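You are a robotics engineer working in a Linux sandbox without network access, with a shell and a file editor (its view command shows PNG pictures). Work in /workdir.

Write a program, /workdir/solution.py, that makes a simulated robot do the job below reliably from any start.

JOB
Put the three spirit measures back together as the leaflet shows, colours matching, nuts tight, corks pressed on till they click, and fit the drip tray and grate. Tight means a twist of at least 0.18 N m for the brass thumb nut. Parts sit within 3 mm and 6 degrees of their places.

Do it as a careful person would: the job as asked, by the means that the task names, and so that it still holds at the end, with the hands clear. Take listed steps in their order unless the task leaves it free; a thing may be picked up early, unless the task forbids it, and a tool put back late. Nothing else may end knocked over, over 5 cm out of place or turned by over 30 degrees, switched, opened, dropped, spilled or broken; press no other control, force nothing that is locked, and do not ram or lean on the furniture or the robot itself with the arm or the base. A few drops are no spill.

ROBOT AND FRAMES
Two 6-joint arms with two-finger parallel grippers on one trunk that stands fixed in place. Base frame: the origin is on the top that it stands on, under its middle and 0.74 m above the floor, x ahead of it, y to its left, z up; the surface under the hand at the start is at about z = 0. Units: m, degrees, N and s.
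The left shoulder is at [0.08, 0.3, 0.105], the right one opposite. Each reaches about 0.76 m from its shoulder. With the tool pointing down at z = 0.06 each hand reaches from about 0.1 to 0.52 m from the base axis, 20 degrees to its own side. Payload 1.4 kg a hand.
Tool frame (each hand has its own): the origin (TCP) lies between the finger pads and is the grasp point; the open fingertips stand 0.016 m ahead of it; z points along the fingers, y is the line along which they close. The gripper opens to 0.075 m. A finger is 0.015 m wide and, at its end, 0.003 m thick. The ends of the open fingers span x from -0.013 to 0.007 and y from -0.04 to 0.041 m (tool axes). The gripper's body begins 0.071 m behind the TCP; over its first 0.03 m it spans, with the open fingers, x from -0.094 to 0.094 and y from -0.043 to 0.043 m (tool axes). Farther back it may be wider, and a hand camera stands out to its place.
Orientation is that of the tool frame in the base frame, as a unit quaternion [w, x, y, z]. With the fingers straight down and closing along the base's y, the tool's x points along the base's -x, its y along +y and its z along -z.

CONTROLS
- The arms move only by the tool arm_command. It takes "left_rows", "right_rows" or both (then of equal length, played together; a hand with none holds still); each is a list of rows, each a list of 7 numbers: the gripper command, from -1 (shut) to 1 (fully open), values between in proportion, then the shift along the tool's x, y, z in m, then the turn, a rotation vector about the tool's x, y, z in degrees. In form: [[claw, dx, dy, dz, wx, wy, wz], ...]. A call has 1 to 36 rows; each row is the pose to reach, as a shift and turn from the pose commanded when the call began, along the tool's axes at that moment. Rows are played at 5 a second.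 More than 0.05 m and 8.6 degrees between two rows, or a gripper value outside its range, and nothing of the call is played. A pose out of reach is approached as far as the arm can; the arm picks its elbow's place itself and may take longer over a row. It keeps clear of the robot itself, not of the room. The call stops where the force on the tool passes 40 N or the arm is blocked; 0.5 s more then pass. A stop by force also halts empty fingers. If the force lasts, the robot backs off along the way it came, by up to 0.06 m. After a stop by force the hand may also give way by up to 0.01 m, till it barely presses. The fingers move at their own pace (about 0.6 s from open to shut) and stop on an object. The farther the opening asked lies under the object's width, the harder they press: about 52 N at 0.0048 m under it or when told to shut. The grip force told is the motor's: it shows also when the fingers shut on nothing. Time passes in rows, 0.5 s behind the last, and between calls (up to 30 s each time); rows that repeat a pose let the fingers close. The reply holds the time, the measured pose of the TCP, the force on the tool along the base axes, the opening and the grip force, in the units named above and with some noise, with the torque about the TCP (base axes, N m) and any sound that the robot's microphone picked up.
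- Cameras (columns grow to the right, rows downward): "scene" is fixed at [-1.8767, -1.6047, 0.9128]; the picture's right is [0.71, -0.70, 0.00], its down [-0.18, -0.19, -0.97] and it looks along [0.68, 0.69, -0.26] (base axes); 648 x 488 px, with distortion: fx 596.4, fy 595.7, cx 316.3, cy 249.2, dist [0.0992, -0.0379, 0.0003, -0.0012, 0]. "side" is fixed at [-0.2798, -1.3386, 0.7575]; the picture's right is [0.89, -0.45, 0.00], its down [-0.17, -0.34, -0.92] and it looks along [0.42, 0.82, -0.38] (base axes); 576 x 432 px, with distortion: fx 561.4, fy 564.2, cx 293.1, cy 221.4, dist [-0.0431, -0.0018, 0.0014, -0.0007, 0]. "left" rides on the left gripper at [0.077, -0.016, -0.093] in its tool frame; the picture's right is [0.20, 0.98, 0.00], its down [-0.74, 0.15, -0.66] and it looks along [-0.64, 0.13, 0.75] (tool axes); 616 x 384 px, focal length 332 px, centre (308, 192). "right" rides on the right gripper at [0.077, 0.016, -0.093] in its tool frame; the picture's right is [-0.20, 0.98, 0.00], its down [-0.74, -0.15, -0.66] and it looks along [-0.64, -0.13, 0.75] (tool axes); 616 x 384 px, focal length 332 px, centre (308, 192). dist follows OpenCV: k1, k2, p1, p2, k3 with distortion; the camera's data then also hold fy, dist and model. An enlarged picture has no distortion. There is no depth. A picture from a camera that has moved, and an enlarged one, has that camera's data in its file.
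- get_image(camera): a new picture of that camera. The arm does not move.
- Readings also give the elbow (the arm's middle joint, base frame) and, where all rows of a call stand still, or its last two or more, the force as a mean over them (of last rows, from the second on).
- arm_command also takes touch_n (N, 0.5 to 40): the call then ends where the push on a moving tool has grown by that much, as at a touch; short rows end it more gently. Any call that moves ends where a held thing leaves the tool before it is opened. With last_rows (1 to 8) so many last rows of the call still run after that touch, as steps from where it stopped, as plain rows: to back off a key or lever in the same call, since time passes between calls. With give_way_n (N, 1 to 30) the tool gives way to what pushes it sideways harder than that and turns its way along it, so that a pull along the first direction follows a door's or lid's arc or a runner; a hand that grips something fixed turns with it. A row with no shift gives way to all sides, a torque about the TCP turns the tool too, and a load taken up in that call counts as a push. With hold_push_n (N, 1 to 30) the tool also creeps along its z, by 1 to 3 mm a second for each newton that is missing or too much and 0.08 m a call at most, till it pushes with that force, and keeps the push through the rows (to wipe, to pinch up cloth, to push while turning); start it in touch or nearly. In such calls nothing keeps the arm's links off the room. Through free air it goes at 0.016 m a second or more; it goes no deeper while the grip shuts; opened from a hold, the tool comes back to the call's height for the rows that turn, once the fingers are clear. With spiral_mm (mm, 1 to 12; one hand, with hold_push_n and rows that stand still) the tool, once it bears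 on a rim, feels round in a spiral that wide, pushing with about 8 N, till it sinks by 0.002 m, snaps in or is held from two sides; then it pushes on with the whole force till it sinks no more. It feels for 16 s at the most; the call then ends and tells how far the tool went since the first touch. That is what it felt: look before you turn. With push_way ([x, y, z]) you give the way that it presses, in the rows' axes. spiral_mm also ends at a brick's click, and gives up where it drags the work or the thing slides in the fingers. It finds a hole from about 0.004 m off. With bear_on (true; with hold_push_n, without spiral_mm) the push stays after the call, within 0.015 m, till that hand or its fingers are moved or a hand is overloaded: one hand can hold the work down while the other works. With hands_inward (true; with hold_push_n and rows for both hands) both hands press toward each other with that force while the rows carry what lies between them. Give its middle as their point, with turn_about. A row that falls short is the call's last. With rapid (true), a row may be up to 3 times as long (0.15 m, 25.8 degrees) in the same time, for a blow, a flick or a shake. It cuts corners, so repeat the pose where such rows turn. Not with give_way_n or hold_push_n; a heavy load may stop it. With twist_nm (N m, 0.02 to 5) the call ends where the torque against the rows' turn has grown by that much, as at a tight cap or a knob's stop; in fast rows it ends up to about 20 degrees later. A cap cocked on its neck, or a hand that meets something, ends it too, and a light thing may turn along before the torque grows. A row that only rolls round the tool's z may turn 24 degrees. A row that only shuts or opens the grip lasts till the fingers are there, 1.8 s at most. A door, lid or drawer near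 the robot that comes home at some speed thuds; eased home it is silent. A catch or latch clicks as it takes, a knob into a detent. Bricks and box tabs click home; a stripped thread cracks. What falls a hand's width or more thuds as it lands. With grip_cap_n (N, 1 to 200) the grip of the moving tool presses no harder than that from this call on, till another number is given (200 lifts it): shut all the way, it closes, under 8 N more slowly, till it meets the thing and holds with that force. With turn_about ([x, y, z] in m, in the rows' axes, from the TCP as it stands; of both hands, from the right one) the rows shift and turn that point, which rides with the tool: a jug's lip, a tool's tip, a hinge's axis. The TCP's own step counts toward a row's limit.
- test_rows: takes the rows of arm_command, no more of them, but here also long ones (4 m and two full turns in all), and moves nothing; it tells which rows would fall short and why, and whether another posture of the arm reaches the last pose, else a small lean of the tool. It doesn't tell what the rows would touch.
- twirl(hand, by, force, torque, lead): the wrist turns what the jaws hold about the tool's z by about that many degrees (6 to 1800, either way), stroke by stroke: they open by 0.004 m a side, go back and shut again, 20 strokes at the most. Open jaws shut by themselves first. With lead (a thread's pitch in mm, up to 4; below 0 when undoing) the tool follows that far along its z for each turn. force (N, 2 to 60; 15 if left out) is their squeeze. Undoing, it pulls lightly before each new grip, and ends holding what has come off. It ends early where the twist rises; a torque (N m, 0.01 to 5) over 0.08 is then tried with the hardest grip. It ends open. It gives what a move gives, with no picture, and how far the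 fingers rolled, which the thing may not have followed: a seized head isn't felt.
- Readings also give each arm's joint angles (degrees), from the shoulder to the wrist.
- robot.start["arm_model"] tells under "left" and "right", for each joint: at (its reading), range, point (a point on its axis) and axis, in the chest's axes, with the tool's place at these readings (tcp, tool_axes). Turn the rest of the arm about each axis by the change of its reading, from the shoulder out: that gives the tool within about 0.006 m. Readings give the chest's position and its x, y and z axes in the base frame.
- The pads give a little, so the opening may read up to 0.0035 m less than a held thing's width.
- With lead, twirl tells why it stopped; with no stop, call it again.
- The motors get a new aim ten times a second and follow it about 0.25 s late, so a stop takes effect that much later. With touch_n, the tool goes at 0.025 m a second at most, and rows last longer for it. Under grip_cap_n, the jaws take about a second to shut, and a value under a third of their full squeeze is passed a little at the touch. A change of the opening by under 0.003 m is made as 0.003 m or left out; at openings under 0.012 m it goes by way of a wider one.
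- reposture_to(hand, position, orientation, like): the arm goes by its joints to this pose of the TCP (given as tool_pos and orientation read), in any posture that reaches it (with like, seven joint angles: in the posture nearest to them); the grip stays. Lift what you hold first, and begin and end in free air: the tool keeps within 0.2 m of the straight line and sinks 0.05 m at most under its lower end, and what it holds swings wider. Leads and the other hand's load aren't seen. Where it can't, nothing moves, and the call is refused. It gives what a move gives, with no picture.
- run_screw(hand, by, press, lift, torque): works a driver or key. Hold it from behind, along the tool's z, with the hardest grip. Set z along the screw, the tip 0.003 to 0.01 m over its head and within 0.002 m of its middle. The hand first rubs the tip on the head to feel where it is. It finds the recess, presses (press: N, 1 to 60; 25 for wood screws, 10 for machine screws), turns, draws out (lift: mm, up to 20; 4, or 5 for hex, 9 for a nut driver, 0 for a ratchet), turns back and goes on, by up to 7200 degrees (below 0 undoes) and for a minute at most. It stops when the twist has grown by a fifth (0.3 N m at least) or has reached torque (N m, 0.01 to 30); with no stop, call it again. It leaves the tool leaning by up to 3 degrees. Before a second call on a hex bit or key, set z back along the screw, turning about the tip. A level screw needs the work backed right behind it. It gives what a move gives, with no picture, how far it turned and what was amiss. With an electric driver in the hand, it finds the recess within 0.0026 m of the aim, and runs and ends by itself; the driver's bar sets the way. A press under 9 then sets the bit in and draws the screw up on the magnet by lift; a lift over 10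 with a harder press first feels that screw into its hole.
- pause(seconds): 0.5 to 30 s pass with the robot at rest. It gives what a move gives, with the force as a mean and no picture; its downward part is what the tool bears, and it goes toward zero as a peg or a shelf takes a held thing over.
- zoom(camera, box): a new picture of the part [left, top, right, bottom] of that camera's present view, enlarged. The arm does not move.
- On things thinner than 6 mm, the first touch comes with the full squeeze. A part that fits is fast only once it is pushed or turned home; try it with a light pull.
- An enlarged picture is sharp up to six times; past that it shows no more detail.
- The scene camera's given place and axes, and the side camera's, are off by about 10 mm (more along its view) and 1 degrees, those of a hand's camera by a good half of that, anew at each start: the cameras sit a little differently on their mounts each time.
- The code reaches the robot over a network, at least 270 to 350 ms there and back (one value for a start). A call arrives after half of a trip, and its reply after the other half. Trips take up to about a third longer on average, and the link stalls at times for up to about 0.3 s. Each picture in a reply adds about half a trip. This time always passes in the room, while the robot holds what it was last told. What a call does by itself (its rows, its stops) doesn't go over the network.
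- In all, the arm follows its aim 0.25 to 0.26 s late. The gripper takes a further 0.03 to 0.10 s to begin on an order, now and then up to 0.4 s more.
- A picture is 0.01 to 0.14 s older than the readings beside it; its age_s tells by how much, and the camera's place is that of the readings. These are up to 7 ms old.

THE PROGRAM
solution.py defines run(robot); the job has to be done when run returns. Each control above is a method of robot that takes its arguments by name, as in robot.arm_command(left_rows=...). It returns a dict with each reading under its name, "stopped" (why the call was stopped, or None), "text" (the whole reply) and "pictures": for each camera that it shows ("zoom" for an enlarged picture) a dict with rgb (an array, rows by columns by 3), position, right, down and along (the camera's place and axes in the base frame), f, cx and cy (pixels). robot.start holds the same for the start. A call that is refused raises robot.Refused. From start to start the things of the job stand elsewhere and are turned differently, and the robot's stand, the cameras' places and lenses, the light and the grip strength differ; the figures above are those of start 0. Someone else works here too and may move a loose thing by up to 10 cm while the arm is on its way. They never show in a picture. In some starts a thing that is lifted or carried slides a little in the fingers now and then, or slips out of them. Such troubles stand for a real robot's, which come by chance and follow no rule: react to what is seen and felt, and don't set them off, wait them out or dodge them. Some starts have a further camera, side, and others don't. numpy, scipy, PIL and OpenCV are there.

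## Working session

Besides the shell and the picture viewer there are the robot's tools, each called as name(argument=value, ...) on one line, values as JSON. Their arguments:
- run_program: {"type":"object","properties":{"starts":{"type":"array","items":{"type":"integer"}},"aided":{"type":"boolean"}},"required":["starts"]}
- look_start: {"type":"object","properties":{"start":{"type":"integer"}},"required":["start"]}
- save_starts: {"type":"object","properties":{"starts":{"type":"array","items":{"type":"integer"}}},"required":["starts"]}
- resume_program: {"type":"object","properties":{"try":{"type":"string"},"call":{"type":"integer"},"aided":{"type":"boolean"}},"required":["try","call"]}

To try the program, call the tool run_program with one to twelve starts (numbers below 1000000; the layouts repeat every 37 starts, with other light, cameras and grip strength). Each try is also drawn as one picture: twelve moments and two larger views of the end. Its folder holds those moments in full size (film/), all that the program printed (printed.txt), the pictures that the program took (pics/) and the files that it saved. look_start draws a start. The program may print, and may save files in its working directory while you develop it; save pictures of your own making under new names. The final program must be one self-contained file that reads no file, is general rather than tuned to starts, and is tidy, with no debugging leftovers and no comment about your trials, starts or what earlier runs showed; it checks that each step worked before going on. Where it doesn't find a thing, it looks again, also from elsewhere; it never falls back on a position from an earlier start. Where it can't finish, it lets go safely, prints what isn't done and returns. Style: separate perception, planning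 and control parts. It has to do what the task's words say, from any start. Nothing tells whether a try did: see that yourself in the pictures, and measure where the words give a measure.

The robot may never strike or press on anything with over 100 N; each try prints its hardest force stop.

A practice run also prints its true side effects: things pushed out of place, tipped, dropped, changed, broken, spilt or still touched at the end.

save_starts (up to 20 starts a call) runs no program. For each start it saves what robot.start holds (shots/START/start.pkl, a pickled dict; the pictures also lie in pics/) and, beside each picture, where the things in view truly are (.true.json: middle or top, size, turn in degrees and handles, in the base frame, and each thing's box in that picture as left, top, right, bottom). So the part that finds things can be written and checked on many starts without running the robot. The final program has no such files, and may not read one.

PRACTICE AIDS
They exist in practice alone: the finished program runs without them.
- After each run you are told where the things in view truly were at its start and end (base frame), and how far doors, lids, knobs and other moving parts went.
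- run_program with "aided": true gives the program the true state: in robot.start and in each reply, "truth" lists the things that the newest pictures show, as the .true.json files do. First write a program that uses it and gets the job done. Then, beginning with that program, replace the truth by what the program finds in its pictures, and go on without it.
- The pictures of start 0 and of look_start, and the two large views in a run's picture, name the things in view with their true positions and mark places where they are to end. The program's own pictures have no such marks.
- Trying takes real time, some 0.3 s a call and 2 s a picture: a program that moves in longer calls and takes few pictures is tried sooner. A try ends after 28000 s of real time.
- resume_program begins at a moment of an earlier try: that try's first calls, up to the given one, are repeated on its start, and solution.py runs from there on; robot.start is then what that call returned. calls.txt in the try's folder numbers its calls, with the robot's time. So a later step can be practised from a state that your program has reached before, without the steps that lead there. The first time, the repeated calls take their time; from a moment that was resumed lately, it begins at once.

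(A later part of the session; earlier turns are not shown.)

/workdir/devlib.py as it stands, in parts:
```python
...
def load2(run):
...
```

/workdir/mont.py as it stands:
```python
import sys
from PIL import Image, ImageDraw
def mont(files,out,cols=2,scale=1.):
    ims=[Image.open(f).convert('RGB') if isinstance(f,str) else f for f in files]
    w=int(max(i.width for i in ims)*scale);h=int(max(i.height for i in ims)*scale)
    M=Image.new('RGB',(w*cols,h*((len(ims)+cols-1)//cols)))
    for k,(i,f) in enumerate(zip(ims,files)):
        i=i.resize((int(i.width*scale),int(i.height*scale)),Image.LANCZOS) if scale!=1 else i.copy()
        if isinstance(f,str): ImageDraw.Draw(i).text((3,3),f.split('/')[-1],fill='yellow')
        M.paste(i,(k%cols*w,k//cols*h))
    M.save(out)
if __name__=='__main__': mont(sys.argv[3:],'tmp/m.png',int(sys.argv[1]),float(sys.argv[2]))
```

```bash
cd /workdir; cat runs/022_start0/printed.txt | cut -c1-220 | head -90; python3 - <<'E'
from devlib import *
L=load2('runs/022_start0')
for e in L:
    if e and 'heard' in e.get('out',{}): print(e['n'],e['out'].keys(),e['out']['text']); break
E
```

```text
 704 held cork [-1.3 -0.  -0.4] [-0.008 -0.267  0.196] 0.85 114 gap 0.0205
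 705 station right doubt [0.4 0.8 1. ] shift [ 0.144 -0.494 -0.091 -0.049  0.073 -0.068] 0.69 1056
 706 hover 0.025 [0.633 0.908 0.297] [0.7, -0.3, 0.9]
 712 held cork [-0.065  0.009  0.081] [ 0.001 -0.17  -0.047] 0.8 115 gap 0.0205
 713 station right doubt [0.5 0.9 1.3] shift [ 0.37  -0.495  0.484  0.204 -0.062 -0.141] 0.7 953
 714 hover 0.025 [-0.299  0.659  0.071] [-0.2, 0.7, -0.7]
 716 cork 22 [-0.1  1.1 -1.1  0.4 -0.2  0.2] [0.4, 0.7, 1.9] 0.0205
 717 cork 19 [-0.3  0.4  1.1  0.3 -0.2 -0.2] [1.4, -0.1, 1.9] 0.0205
 718 cork 16 [ 0.2  0.2 -1.5 -0.   0.  -0.1] [0.2, -1.0, 0.7] 0.0205
 719 cork 13 [ 0.3 -0.1 -1.5  0.  -0.1 -0.1] [0.3, 0.9, 1.0] 0.0205
 720 cork 10 [-0.3  0.8 -1.4  0.1 -0.1  0.1] [1.4, 0.1, 1.7] 0.0205
 721 cork 7 [ 0.286  0.565 -0.842  0.238 -0.201 -0.078] [0.3, 0.0, 0.8] 0.0205
 722 cork 4 [ 0.7 -0.3  1.5  0.4 -0.5 -0.2] [-1.1, -1.0, 0.8] 0.0205
 723 cork 1 [ 0.2  0.7  4.   0.5 -0.9 -0.5] [-2.5, -2.2, 3.8] 0.0205
 724 cork -2 [ 0.8 -0.8  6.8  0.9 -1.  -0.4] [-4.2, -1.9, 5.9] 0.0205
 729 station right doubt [0.8 1.8 2.1] shift [ 0.3 -1.1  0.7 -0.1 -0.  -0.1] 0.69 469
 729 check cork green [-0.4  0.1  6.2] [-0.319 -0.795 -0.   ] 0.73
== state cork on pin call 729
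 729 press 2.003050582731868 right 37.5 [ 17.8  -5.5  -0.9  70.3  27.9 -43.7] [ 0.   5.2  5.7 11.4 -7.3  0. ]
 733 station right doubt [2.  1.7 2. ] shift [ 0.8  1.7  0.9  0.1 -0.1 -0.1] 0.59 942
== state over cork call 739
 741 push 3.0 gap 7.4 [ 1.4  0.7  0.   0.6 -1.  -0.2] [-3.2, 0.4, 0.8]
 742 push 5.0 gap 7.1 [ 1.1  1.1  0.   0.4 -0.6 -0.2] [0.7, 0.3, 5.8]
 743 push 7.0 gap 6.7 [ 1.7  0.4  0.   0.3 -0.7 -0.2] [0.1, 0.1, 7.7]
 744 push 9.0 gap 6.1 [ 1.5  0.6  0.   0.3 -0.5 -0.2] [-1.1, 0.0, 8.1]
 745 push 11.0 gap 5.7 [ 1.4  0.2  0.   0.3 -0.5 -0.2] [-1.3, 1.3, 10.4]
 746 push 13.0 gap 5.0 [ 0.391  0.561  0.     0.266 -0.319 -0.213] [-1.5, 0.3, 11.4]
   #747 heard: snap
 747 push 15.0 gap 3.7 [-0.129 -0.028  0.     0.16  -0.211 -0.287] [0.3, -0.8, 14.5]
 748 push 17.0 gap 3.2 [-0.84  -0.229  0.     0.047  0.034 -0.278] [-0.8, 0.6, 16.9]
 749 push 19.0 gap 1.1 [-0.763 -0.419  0.    -0.027  0.359 -0.328] [-0.3, 0.1, 19.3]
 750 push 21.0 gap -2.1 [-0.685 -0.509  0.    -0.132  0.546 -0.26 ] [-1.1, 0.1, 19.6]
 751 push 23.0 gap -2.8 [-0.773 -0.972  0.    -0.027  0.12  -0.509] [-0.2, 0.0, 23.5]
 752 push 25.0 gap -3.2 [-1.2 -0.4  0.   0.1 -0.2 -0.4] [-1.9, -1.3, 23.9]
 753 push 27.0 gap -3.4 [-1.3 -0.7  0.   0.1 -0.2 -0.4] [-0.8, -0.4, 26.8]
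 754 push 29.0 gap -3.9 [-1.6 -0.3  0.   0.  -0.1 -0.3] [-2.4, 0.1, 28.1]
 755 push 31.0 gap -4.3 [-1.4 -0.8  0.  -0.   0.  -0.4] [-3.1, 0.0, 27.9]
 756 push 33.0 gap -4.5 [-1.6 -0.9  0.  -0.1 -0.  -0.4] [-1.5, -0.4, 33.3]
 760 station right doubt [1.9 1.5 1.7] shift [-0.024  0.882  0.34   0.107  0.08  -0.1  ] 0.64 540
 760 check cork green [0.4 0.9 5.1] [ 0.345 -0.438  0.001] 0.66
== state cork pressed call 760
 763 station right doubt [1.7 2.3 2.9] shift [-0.5  2.3 -0.3 -0.1  0.   0.1] 0.66 2959
 771 station right doubt [0.8 2.2 2.2] shift [ 1.2  0.4 -3.   0.6  0.3 -0.2] 0.63 3097
 781 station left doubt [2.7 2.6 3.6] shift [-1.4 -1.3  0.1 -0.3  0.4 -0.1] 0.73 3352
 789 station left doubt [2.8 2.8 3.3] shift [-2.7 -1.2 -0.9  0.1 -0.3  0. ] 0.71 2649
== state gallery call 795
747 dict_keys(['stopped', 'text', 'time_s', 'left_tool_pos', 'left_orientation', 'left_contact_force', 'left_wrist_torque', 'left_finger_gap', 'left_grip_force', 'left_joint angles', 'left_elbow', 'right_tool_pos', 'right_orientation', 'right_contact_force', 'right_wrist_torque', 'right_finger_gap', 'right_grip_force', 'right_joint angles', 'right_elbow', "right joints allow a turn about the tool's z of", 'chest position', 'chest axes', 'heard', 'truth']) time_s: 1266.5
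left_tool_pos: [0.1896, 0.4022, 0.2814]
left_orientation: [0.317, -0.33, 0.884, 0.101]
left_contact_force: [0.0, -0.2, -0.9]
left_wrist_torque: [0.0, -0.03, 0.0]
left_finger_gap: 0.075
left_grip_force: 0.0
left_joint angles: [-39.6, -35.3, 0.0, 94.9, 81.6, 89.1, 1.6]
left_elbow: [-0.042, 0.2161, 0.321]
right_tool_pos: [0.3442, -0.1515, 0.2334]
right_orientation: [0.289, -0.529, 0.777, 0.181]
right_contact_force: [0.3, -0.8, 14.5]
right_wrist_torque: [0.05, 0.06, 0.0]
right_finger_gap: 0.0048
right_grip_force: 0.0
right_joint angles: [18.0, -5.8, 0.0, 89.5, 67.2, 61.5, -42.9]
right_elbow: [0.0539, -0.3019, 0.3681]
right joints allow a turn about the tool's z of: [170.0, -70.0]
chest position: [0.0001, -0.0001, 0.1051]
chest axes: [[1.0, 0.0, 0.0002], [0.0, 1.0, -0.0001], [-0.0002, 0.0001, 1.0]]
heard: snap
```

```bash
cd /workdir; cat runs/016_start0/printed.txt | cut -c1-200 | head -70; echo ......; cat runs/014_start0/printed.txt | cut -c1-200 | head -70
```

```text
 544 turned [-1.4 -0.4 -1.8  0.2  0.4  0.3] F [-2.1, -2.6, -1.2] Tz 0.05 0.0253 12.5
 548 turned [-1.3 -0.2 -0.9 -0.3  0.3  0.1] F [-0.8, -2.0, 0.2] Tz 0.08 0.0258 14.2
 552 turned [-0.7 -0.8 -1.2 -0.3  0.1  0.2] F [-0.6, -1.8, 0.0] Tz 0.05 0.0262 14.2
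 554    gap 3.67 0.64
== state stroke call 554
 557 turned [-0.7 -0.6 -1.2 -0.2  0.4  0.4] F [-0.8, -2.5, 0.0] Tz 0.06 0.0265 14.8
 561 turned [-1.1 -0.3 -0.7 -0.1  0.4  0.2] F [-0.4, -2.2, 0.6] Tz 0.05 0.026 14.4
 565 turned [-2.5 -0.1 -0.9  0.2  0.9  0.7] F [-1.6, -2.3, 1.0] Tz 0.05 0.0246 11.5
 567    gap 2.26 0.66
== state stroke call 567
 570 turned [-2.1 -0.2 -0.6  0.2  0.6  0.8] F [-1.1, -1.3, -0.2] Tz 0.07 0.0246 10.4
 574 turned [-1.8 -0.3 -0.9 -0.2  0.3  0.6] F [-1.7, -3.0, 0.4] Tz 0.0 0.0246 9.8
 578 turned [-0.898 -0.691 -0.909 -0.381  0.369  0.166] F [-0.4, -2.1, 0.2] Tz 0.04 0.0248 11.3
 580    gap 0.67 0.64
== state stroke call 580
 583 turned [-0.9 -1.3 -0.7  0.2  0.3  0.4] F [-0.9, -1.2, 0.6] Tz 0.04 0.0251 13.1
 587 turned [-1.2 -0.3 -0.7 -0.3  0.4  0.5] F [0.4, 0.8, 1.9] Tz 0.09 0.0255 14.1
   #591 stopped in row 14 (right hand): the torque grew by the amount asked; the commanded pose is now the measured one
 591 turned [-4.1 -5.  -0.7 -0.9  1.  28.5] F [0.6, 0.2, 0.7] Tz 0.1 0.0251 16.5
 593    gap -0.40 0.63
== state stroke call 593
......
 343 inspect yellow tube -> yellow tube [0.305 0.047 0.043] [0. 0. 1.] 0.65
 343 move yellow tube right cost 0.67 lean 45.0 None
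 346 take yellow tube right [ 2.4 -0.4  1.1] 0.7
 354 gripped 0.0384 16.5 [1.4 1.7 0.5]
 356 held yellow tube [-1.   1.7  1.6] [ 0.208  0.45  -0.244] 0.76 324 gap 0.0384
 356 bring 0.2
 358 hover 0.141 [-1.4 -1.6 -2.4] [1.1, 0.4, 1.6]
 359 hover 0.034 [-1.2 -0.1 -0.7] [0.8, -0.3, 1.0]
 360 held yellow tube [ 0.254 -0.091 -0.544] [ 0.126 -0.636 -0.542] 0.76 322 gap 0.0384
 360 station right doubt [2.2 2.  2.4] shift [ 0.727 -0.538  0.791  0.009 -0.132 -0.258] 0.74 383
 361 hover 0.013 [-1.4 -1.6 -0.2] [0.4, 0.1, 1.3]
 365 held yellow tube [-0.002 -0.049 -0.008] [-0.046 -0.063  0.16 ] 0.77 323 gap 0.0384
 365 station right doubt [1.2 1.  1.3] shift [-0.097 -0.953  0.378 -0.097  0.111 -0.265] 0.7 563
 366 hover 0.011 [-0.383  0.458 -0.356] [2.1, 0.7, 2.2]
 367 end [ 0.898 -0.164  0.205] [1.1, 0.2, 3.3]
 370 station right doubt [1.6 1.5 1.9] shift [ 0.319 -0.261  0.553  0.008 -0.053 -0.363] 0.73 712
 370 check yellow tube yellow [ 1.8 -0.1  0.9] [-0.3 -1.7  0. ] 0.75
== state tube call 370
 374 inspect red head -> red head [ 0.358 -0.376  0.007] [0. 0. 1.] 0.79
 374 move red head right cost 0.39 lean 30.0 None
 377 take red head right [1.5 1.8 2.2] 0.76
 381 gripped 0.0412 30.6 [-0.7  0.4 -2.3]
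 383 held red head [-1.7  0.6  1.3] [-0.039 -0.264 -0.107] 0.78 219 gap 0.0412
 383 bring 0.2
 385 held red head [-0.185 -0.104  0.215] [ 0.078 -0.044 -0.14 ] 0.75 217 gap 0.0412
 386 station right doubt [1.8 1.9 2.3] shift [ 2.3 -0.7 -1.1 -0.4 -0.2  0. ] 0.6 718
 387 hover 0.059 [ 0.6  1.1 -4.1] [2.1, 2.0, 0.9]
 393 hover 0.01 [4.1 0.1 1. ] [2.6, 2.2, 2.2]
 399 end [ 3.   1.9 -2.1] [3.1, 2.2, 1.7]
 402 station right doubt [1.8 1.9 2.1] shift [ 1.2 -0.4 -0.3 -0.3 -0.1  0.1] 0.63 749
 402 check red head red [ 1.5  0.9 -1.3] [-0.012  0.502 -0.001] 0.74
== state head red call 402
 407 inspect green head -> green head [ 0.157 -0.254  0.011] [0. 0. 1.] 0.82
 407 move green head left cost 1.53 lean 40.0 None
 410 take green head left [-2.4 -1.2  1.2] 0.77
 413 gripped 0.0414 30.7 [ 0.9 -3.   0.9]
 415 held green head [-1.3  1.   0.1] [ 0.114 -0.214 -0.242] 0.7 201 gap 0.0414
 415 bring 0.7
 417 held green head [-0.658  0.697  0.833] [-0.131  0.08   0.454] 0.74 201 gap 0.0414
 418 station left doubt [2.3 2.  3.4] shift [ 1.4 -0.9  1.3 -0.1 -0.3  0.6] 0.69 1107
 419 hover 0.059 [  0.6  -0.9 -10.2] [1.5, -4.5, 1.6]
 425 hover 0.01 [-1.2 -1.7 -4.1] [2.9, -3.8, 1.4]
 431 end [-0.187 -0.467  0.325] [1.5, -3.6, 1.9]
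 434 station left doubt [2.3 2.  3.1] shift [-0.4 -0.7  1.1 -0.2 -0.1  0.2] 0.63 1102
 434 check green head green [ 1.4 -1.5 -0.8] [-0.467 -0.148 -0.   ] 0.73
== state head green call 434
 438 inspect yellow head -> yellow head [ 0.17  -0.142  0.008] [0. 0. 1.] 0.86
 438 move yellow head right cost 0.55 lean 35.0 None
 442 take yellow head right [5.9 1.8 3.7] 0.73
 450 gripped 0.0412 30.8 [0.3 1.  0.7]
 452 held yellow head [-2.   0.7  1.6] [-0.306  0.428  0.677] 0.79 213 gap 0.0412
 452 bring 0.3
 454 held yellow head [-0.079  0.256  0.032] [-0.043 -0.109  0.046] 0.71 208 gap 0.0412
 455 station right doubt [1.8 1.7 2.1] shift [ 1.6 -1.  -0.3 -0.2 -0.1 -0.1] 0.51 572
 456 hover 0.059 [-0.9 -1.4  0.1] [0.4, 0.7, 2.9]
 460 hover 0.01 [2.9 1.1 1.3] [2.9, -0.1, 2.0]
 466 end [ 3.1  0.5 -0.6] [2.0, -0.3, 3.4]
 469 station right doubt [1.8 1.7 2.1] shift [ 0.657 -0.076  0.633 -0.077 -0.082  0.174] 0.64 579
 469 check yellow head yellow [-0.456  0.045  0.163] [ 0.482  0.84  -0.   ] 0.66
== state head yellow call 469
 473 inspect nut -> nut [ 0.238 -0.441  0.006] [0. 0. 1.] 0.65
 473 move nut right cost 0.62 lean 30.0 None
 476 take nut right [-1.6  0.6  2.8] 0.74
 484 gripped 0.0258 25.2 [-0.876 -0.364 -0.784]
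 486 held nut [ 0.179 -0.689  0.165] [ 0.138 -0.645 -0.35 ] 0.77 181 gap 0.0258
 486 bring 0.4
 488 held nut [ 0.073 -0.062 -0.134] [-0.038  0.142  0.081] 0.71 176 gap 0.0258
 489 station right doubt [1.8 1.7 2.1] shift [ 1.   1.1 -0.3 -0.1  0.1  0.2] 0.62 1759
 490 hover 0.039 [-0.019 -0.052 -0.31 ] [-0.5, 0.2, 1.6]
 491 hover 0.016 [-0.2 -0.1 -2.5] [1.6, -0.1, 0.8]
```

```bash
cd /workdir; grep -h "sweep" runs/021_start0/printed.txt | cut -c1-230; grep -h "turned\|gap\|#" runs/020_start0/printed.txt | cut -c1-170 | tail -32; grep -h "turned\|#" runs/019_start0/printed.txt | cut -c1-170 | tail -22
```

```text
 606 sweep 0 0.004 [(0.0242, 0.14), (0.0248, 0.6), (0.0255, 0.47), (0.0258, 0.25), (0.0255, 0.18)] [ 1.008 -0.178 -0.358] [-1.2 -0.4  0.8]
 617 sweep 0.002 0.004 [(0.0242, 0.1), (0.0248, 0.55), (0.0255, 0.51), (0.0258, 0.28), (0.0255, 0.21)] [ 0.416 -0.285 -0.866] [-0.84  -0.333  0.919]
 627 sweep 0.004 0.004 [(0.0242, 0.16), (0.0248, 0.58), (0.0255, 0.48), (0.0258, 0.38), (0.0253, 0.14)] [ 2.  -0.3 -0.1] [-1.1 -0.8  0.9]
 638 sweep 0.006 0.004 [(0.0239, 0.04), (0.0244, 0.64), (0.0246, 0.4), (0.0041, 0.05), (0.0041, 0.14)] [9.5 1.9 7.1] [-2.  -0.3  1. ]
 648 sweep 0.008 0.004 [(0.0239, 0.06), (0.0244, 0.53), (0.0246, 0.5), (0.0037, 0.03), (0.0037, 0.13)] [9.8 2.1 5. ] [-2.  -0.2  0.9]
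 658 sweep 0.004 0.002 [(0.0239, 0.04), (0.0239, 0.23), (0.0239, 0.21), (0.0239, 0.26), (0.0242, 0.25)] [ 0.099 -0.44  -0.181] [-0.019 -0.083  0.472]
 667 sweep 0.004 0.006 [(0.0258, -0.01), (0.0258, 0.33), (0.0253, 0.15), (0.0242, -0.05), (0.0239, 0.33)] [ 1.8  0.2 -0.1] [-0.775 -0.264  0.901]
 676 sweep -0.002 0.004 [(0.0258, 0.04), (0.0258, 0.28), (0.0255, 0.14), (0.0246, -0.06), (0.0239, 0.3)] [ 0.7   -0.527 -0.904] [-0.272 -0.281  0.853]
 486 held nut [ 0.116  0.294 -0.115] [ 0.329 -0.519 -0.577] 0.77 184 gap 0.0258
 488 held nut [ 0.301  0.078 -0.367] [ 0.085  0.078 -0.147] 0.75 181 gap 0.0258
 503    gap 8.15 [-1.5  1.5  8.2] 0.68 [([0.345, -0.065, 0.167], 96.0, 0)]
 506    gap 7.78 [-3.4 -1.6  7.7] 0.61 [([0.345, -0.065, 0.167], 96.0, 0)]
 524    gap 5.94 [-3.4 -1.5  5.8] 0.61 [([0.345, -0.065, 0.165], -99.0, 0)]
 541    gap 4.05 [-3.3 -1.5  3.9] 0.63 [([0.345, -0.065, 0.164], 81.0, 0)]
 558    gap 2.16 [-3.3 -1.3  2.2] 0.61 [([0.345, -0.065, 0.162], -99.0, 0)]
 564 turned [-0.7 -0.1 -1.4  0.4 -0.2 -0.6] [-6.1, 1.7, -2.8] Tz -0.02 0.0242 35.2
 568 turned [-1.  -0.2 -1.8  0.4 -0.3 -0.2] [-4.4, 0.9, -2.6] Tz 0.07 0.0242 35.0
 571    gap 0.45 [-2.4 -1.2  0.4] 0.65 [([0.345, -0.065, 0.16], -144.0, 0)]
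 575 turned [-1.4 -0.6 -4.   0.6 -0.3 -0.6] [-8.2, 2.0, -0.7] Tz 0.17 0.0239 52.1
 578    gap 0.00 [-1.1 -0.9  0.1] 0.61 [([0.345, -0.065, 0.16], 81.0, 0)]
 580 turned [-0.191  0.759 -0.623  0.817  0.25   0.703] [-4.4, 0.7, -2.1] Tz 0.17 0.0255 52.2
 583    gap 0.06 [-1.3 -0.4  0.1] 0.6 [([0.345, -0.065, 0.16], 67.0, 0)]
 585 turned [ 0.   1.7 -1.1  0.9  0.1  0.6] [-5.6, 1.7, -2.0] Tz 0.19 0.0258 52.2
 588    gap 0.01 [-1.6 -0.5  0.1] 0.6 [([0.345, -0.065, 0.16], 67.0, 0)]
 590 turned [ 0.4  2.1 -1.8  0.8 -0.2  0.8] [-5.0, 1.0, -0.9] Tz 0.15 0.0258 51.8
 593    gap -0.07 [-0.363 -0.046 -0.136] 0.62 [([0.345, -0.065, 0.16], 66.0, 0)]
   #595 stopped in row 9 (left hand): the held thing left the tool; the commanded pose is now the measured one
 595 turned [-15.7 -17.7  11.6   1.1  -0.6  75.1] [0.0, -0.1, 1.0] Tz -0.03 0.0 40.3
```

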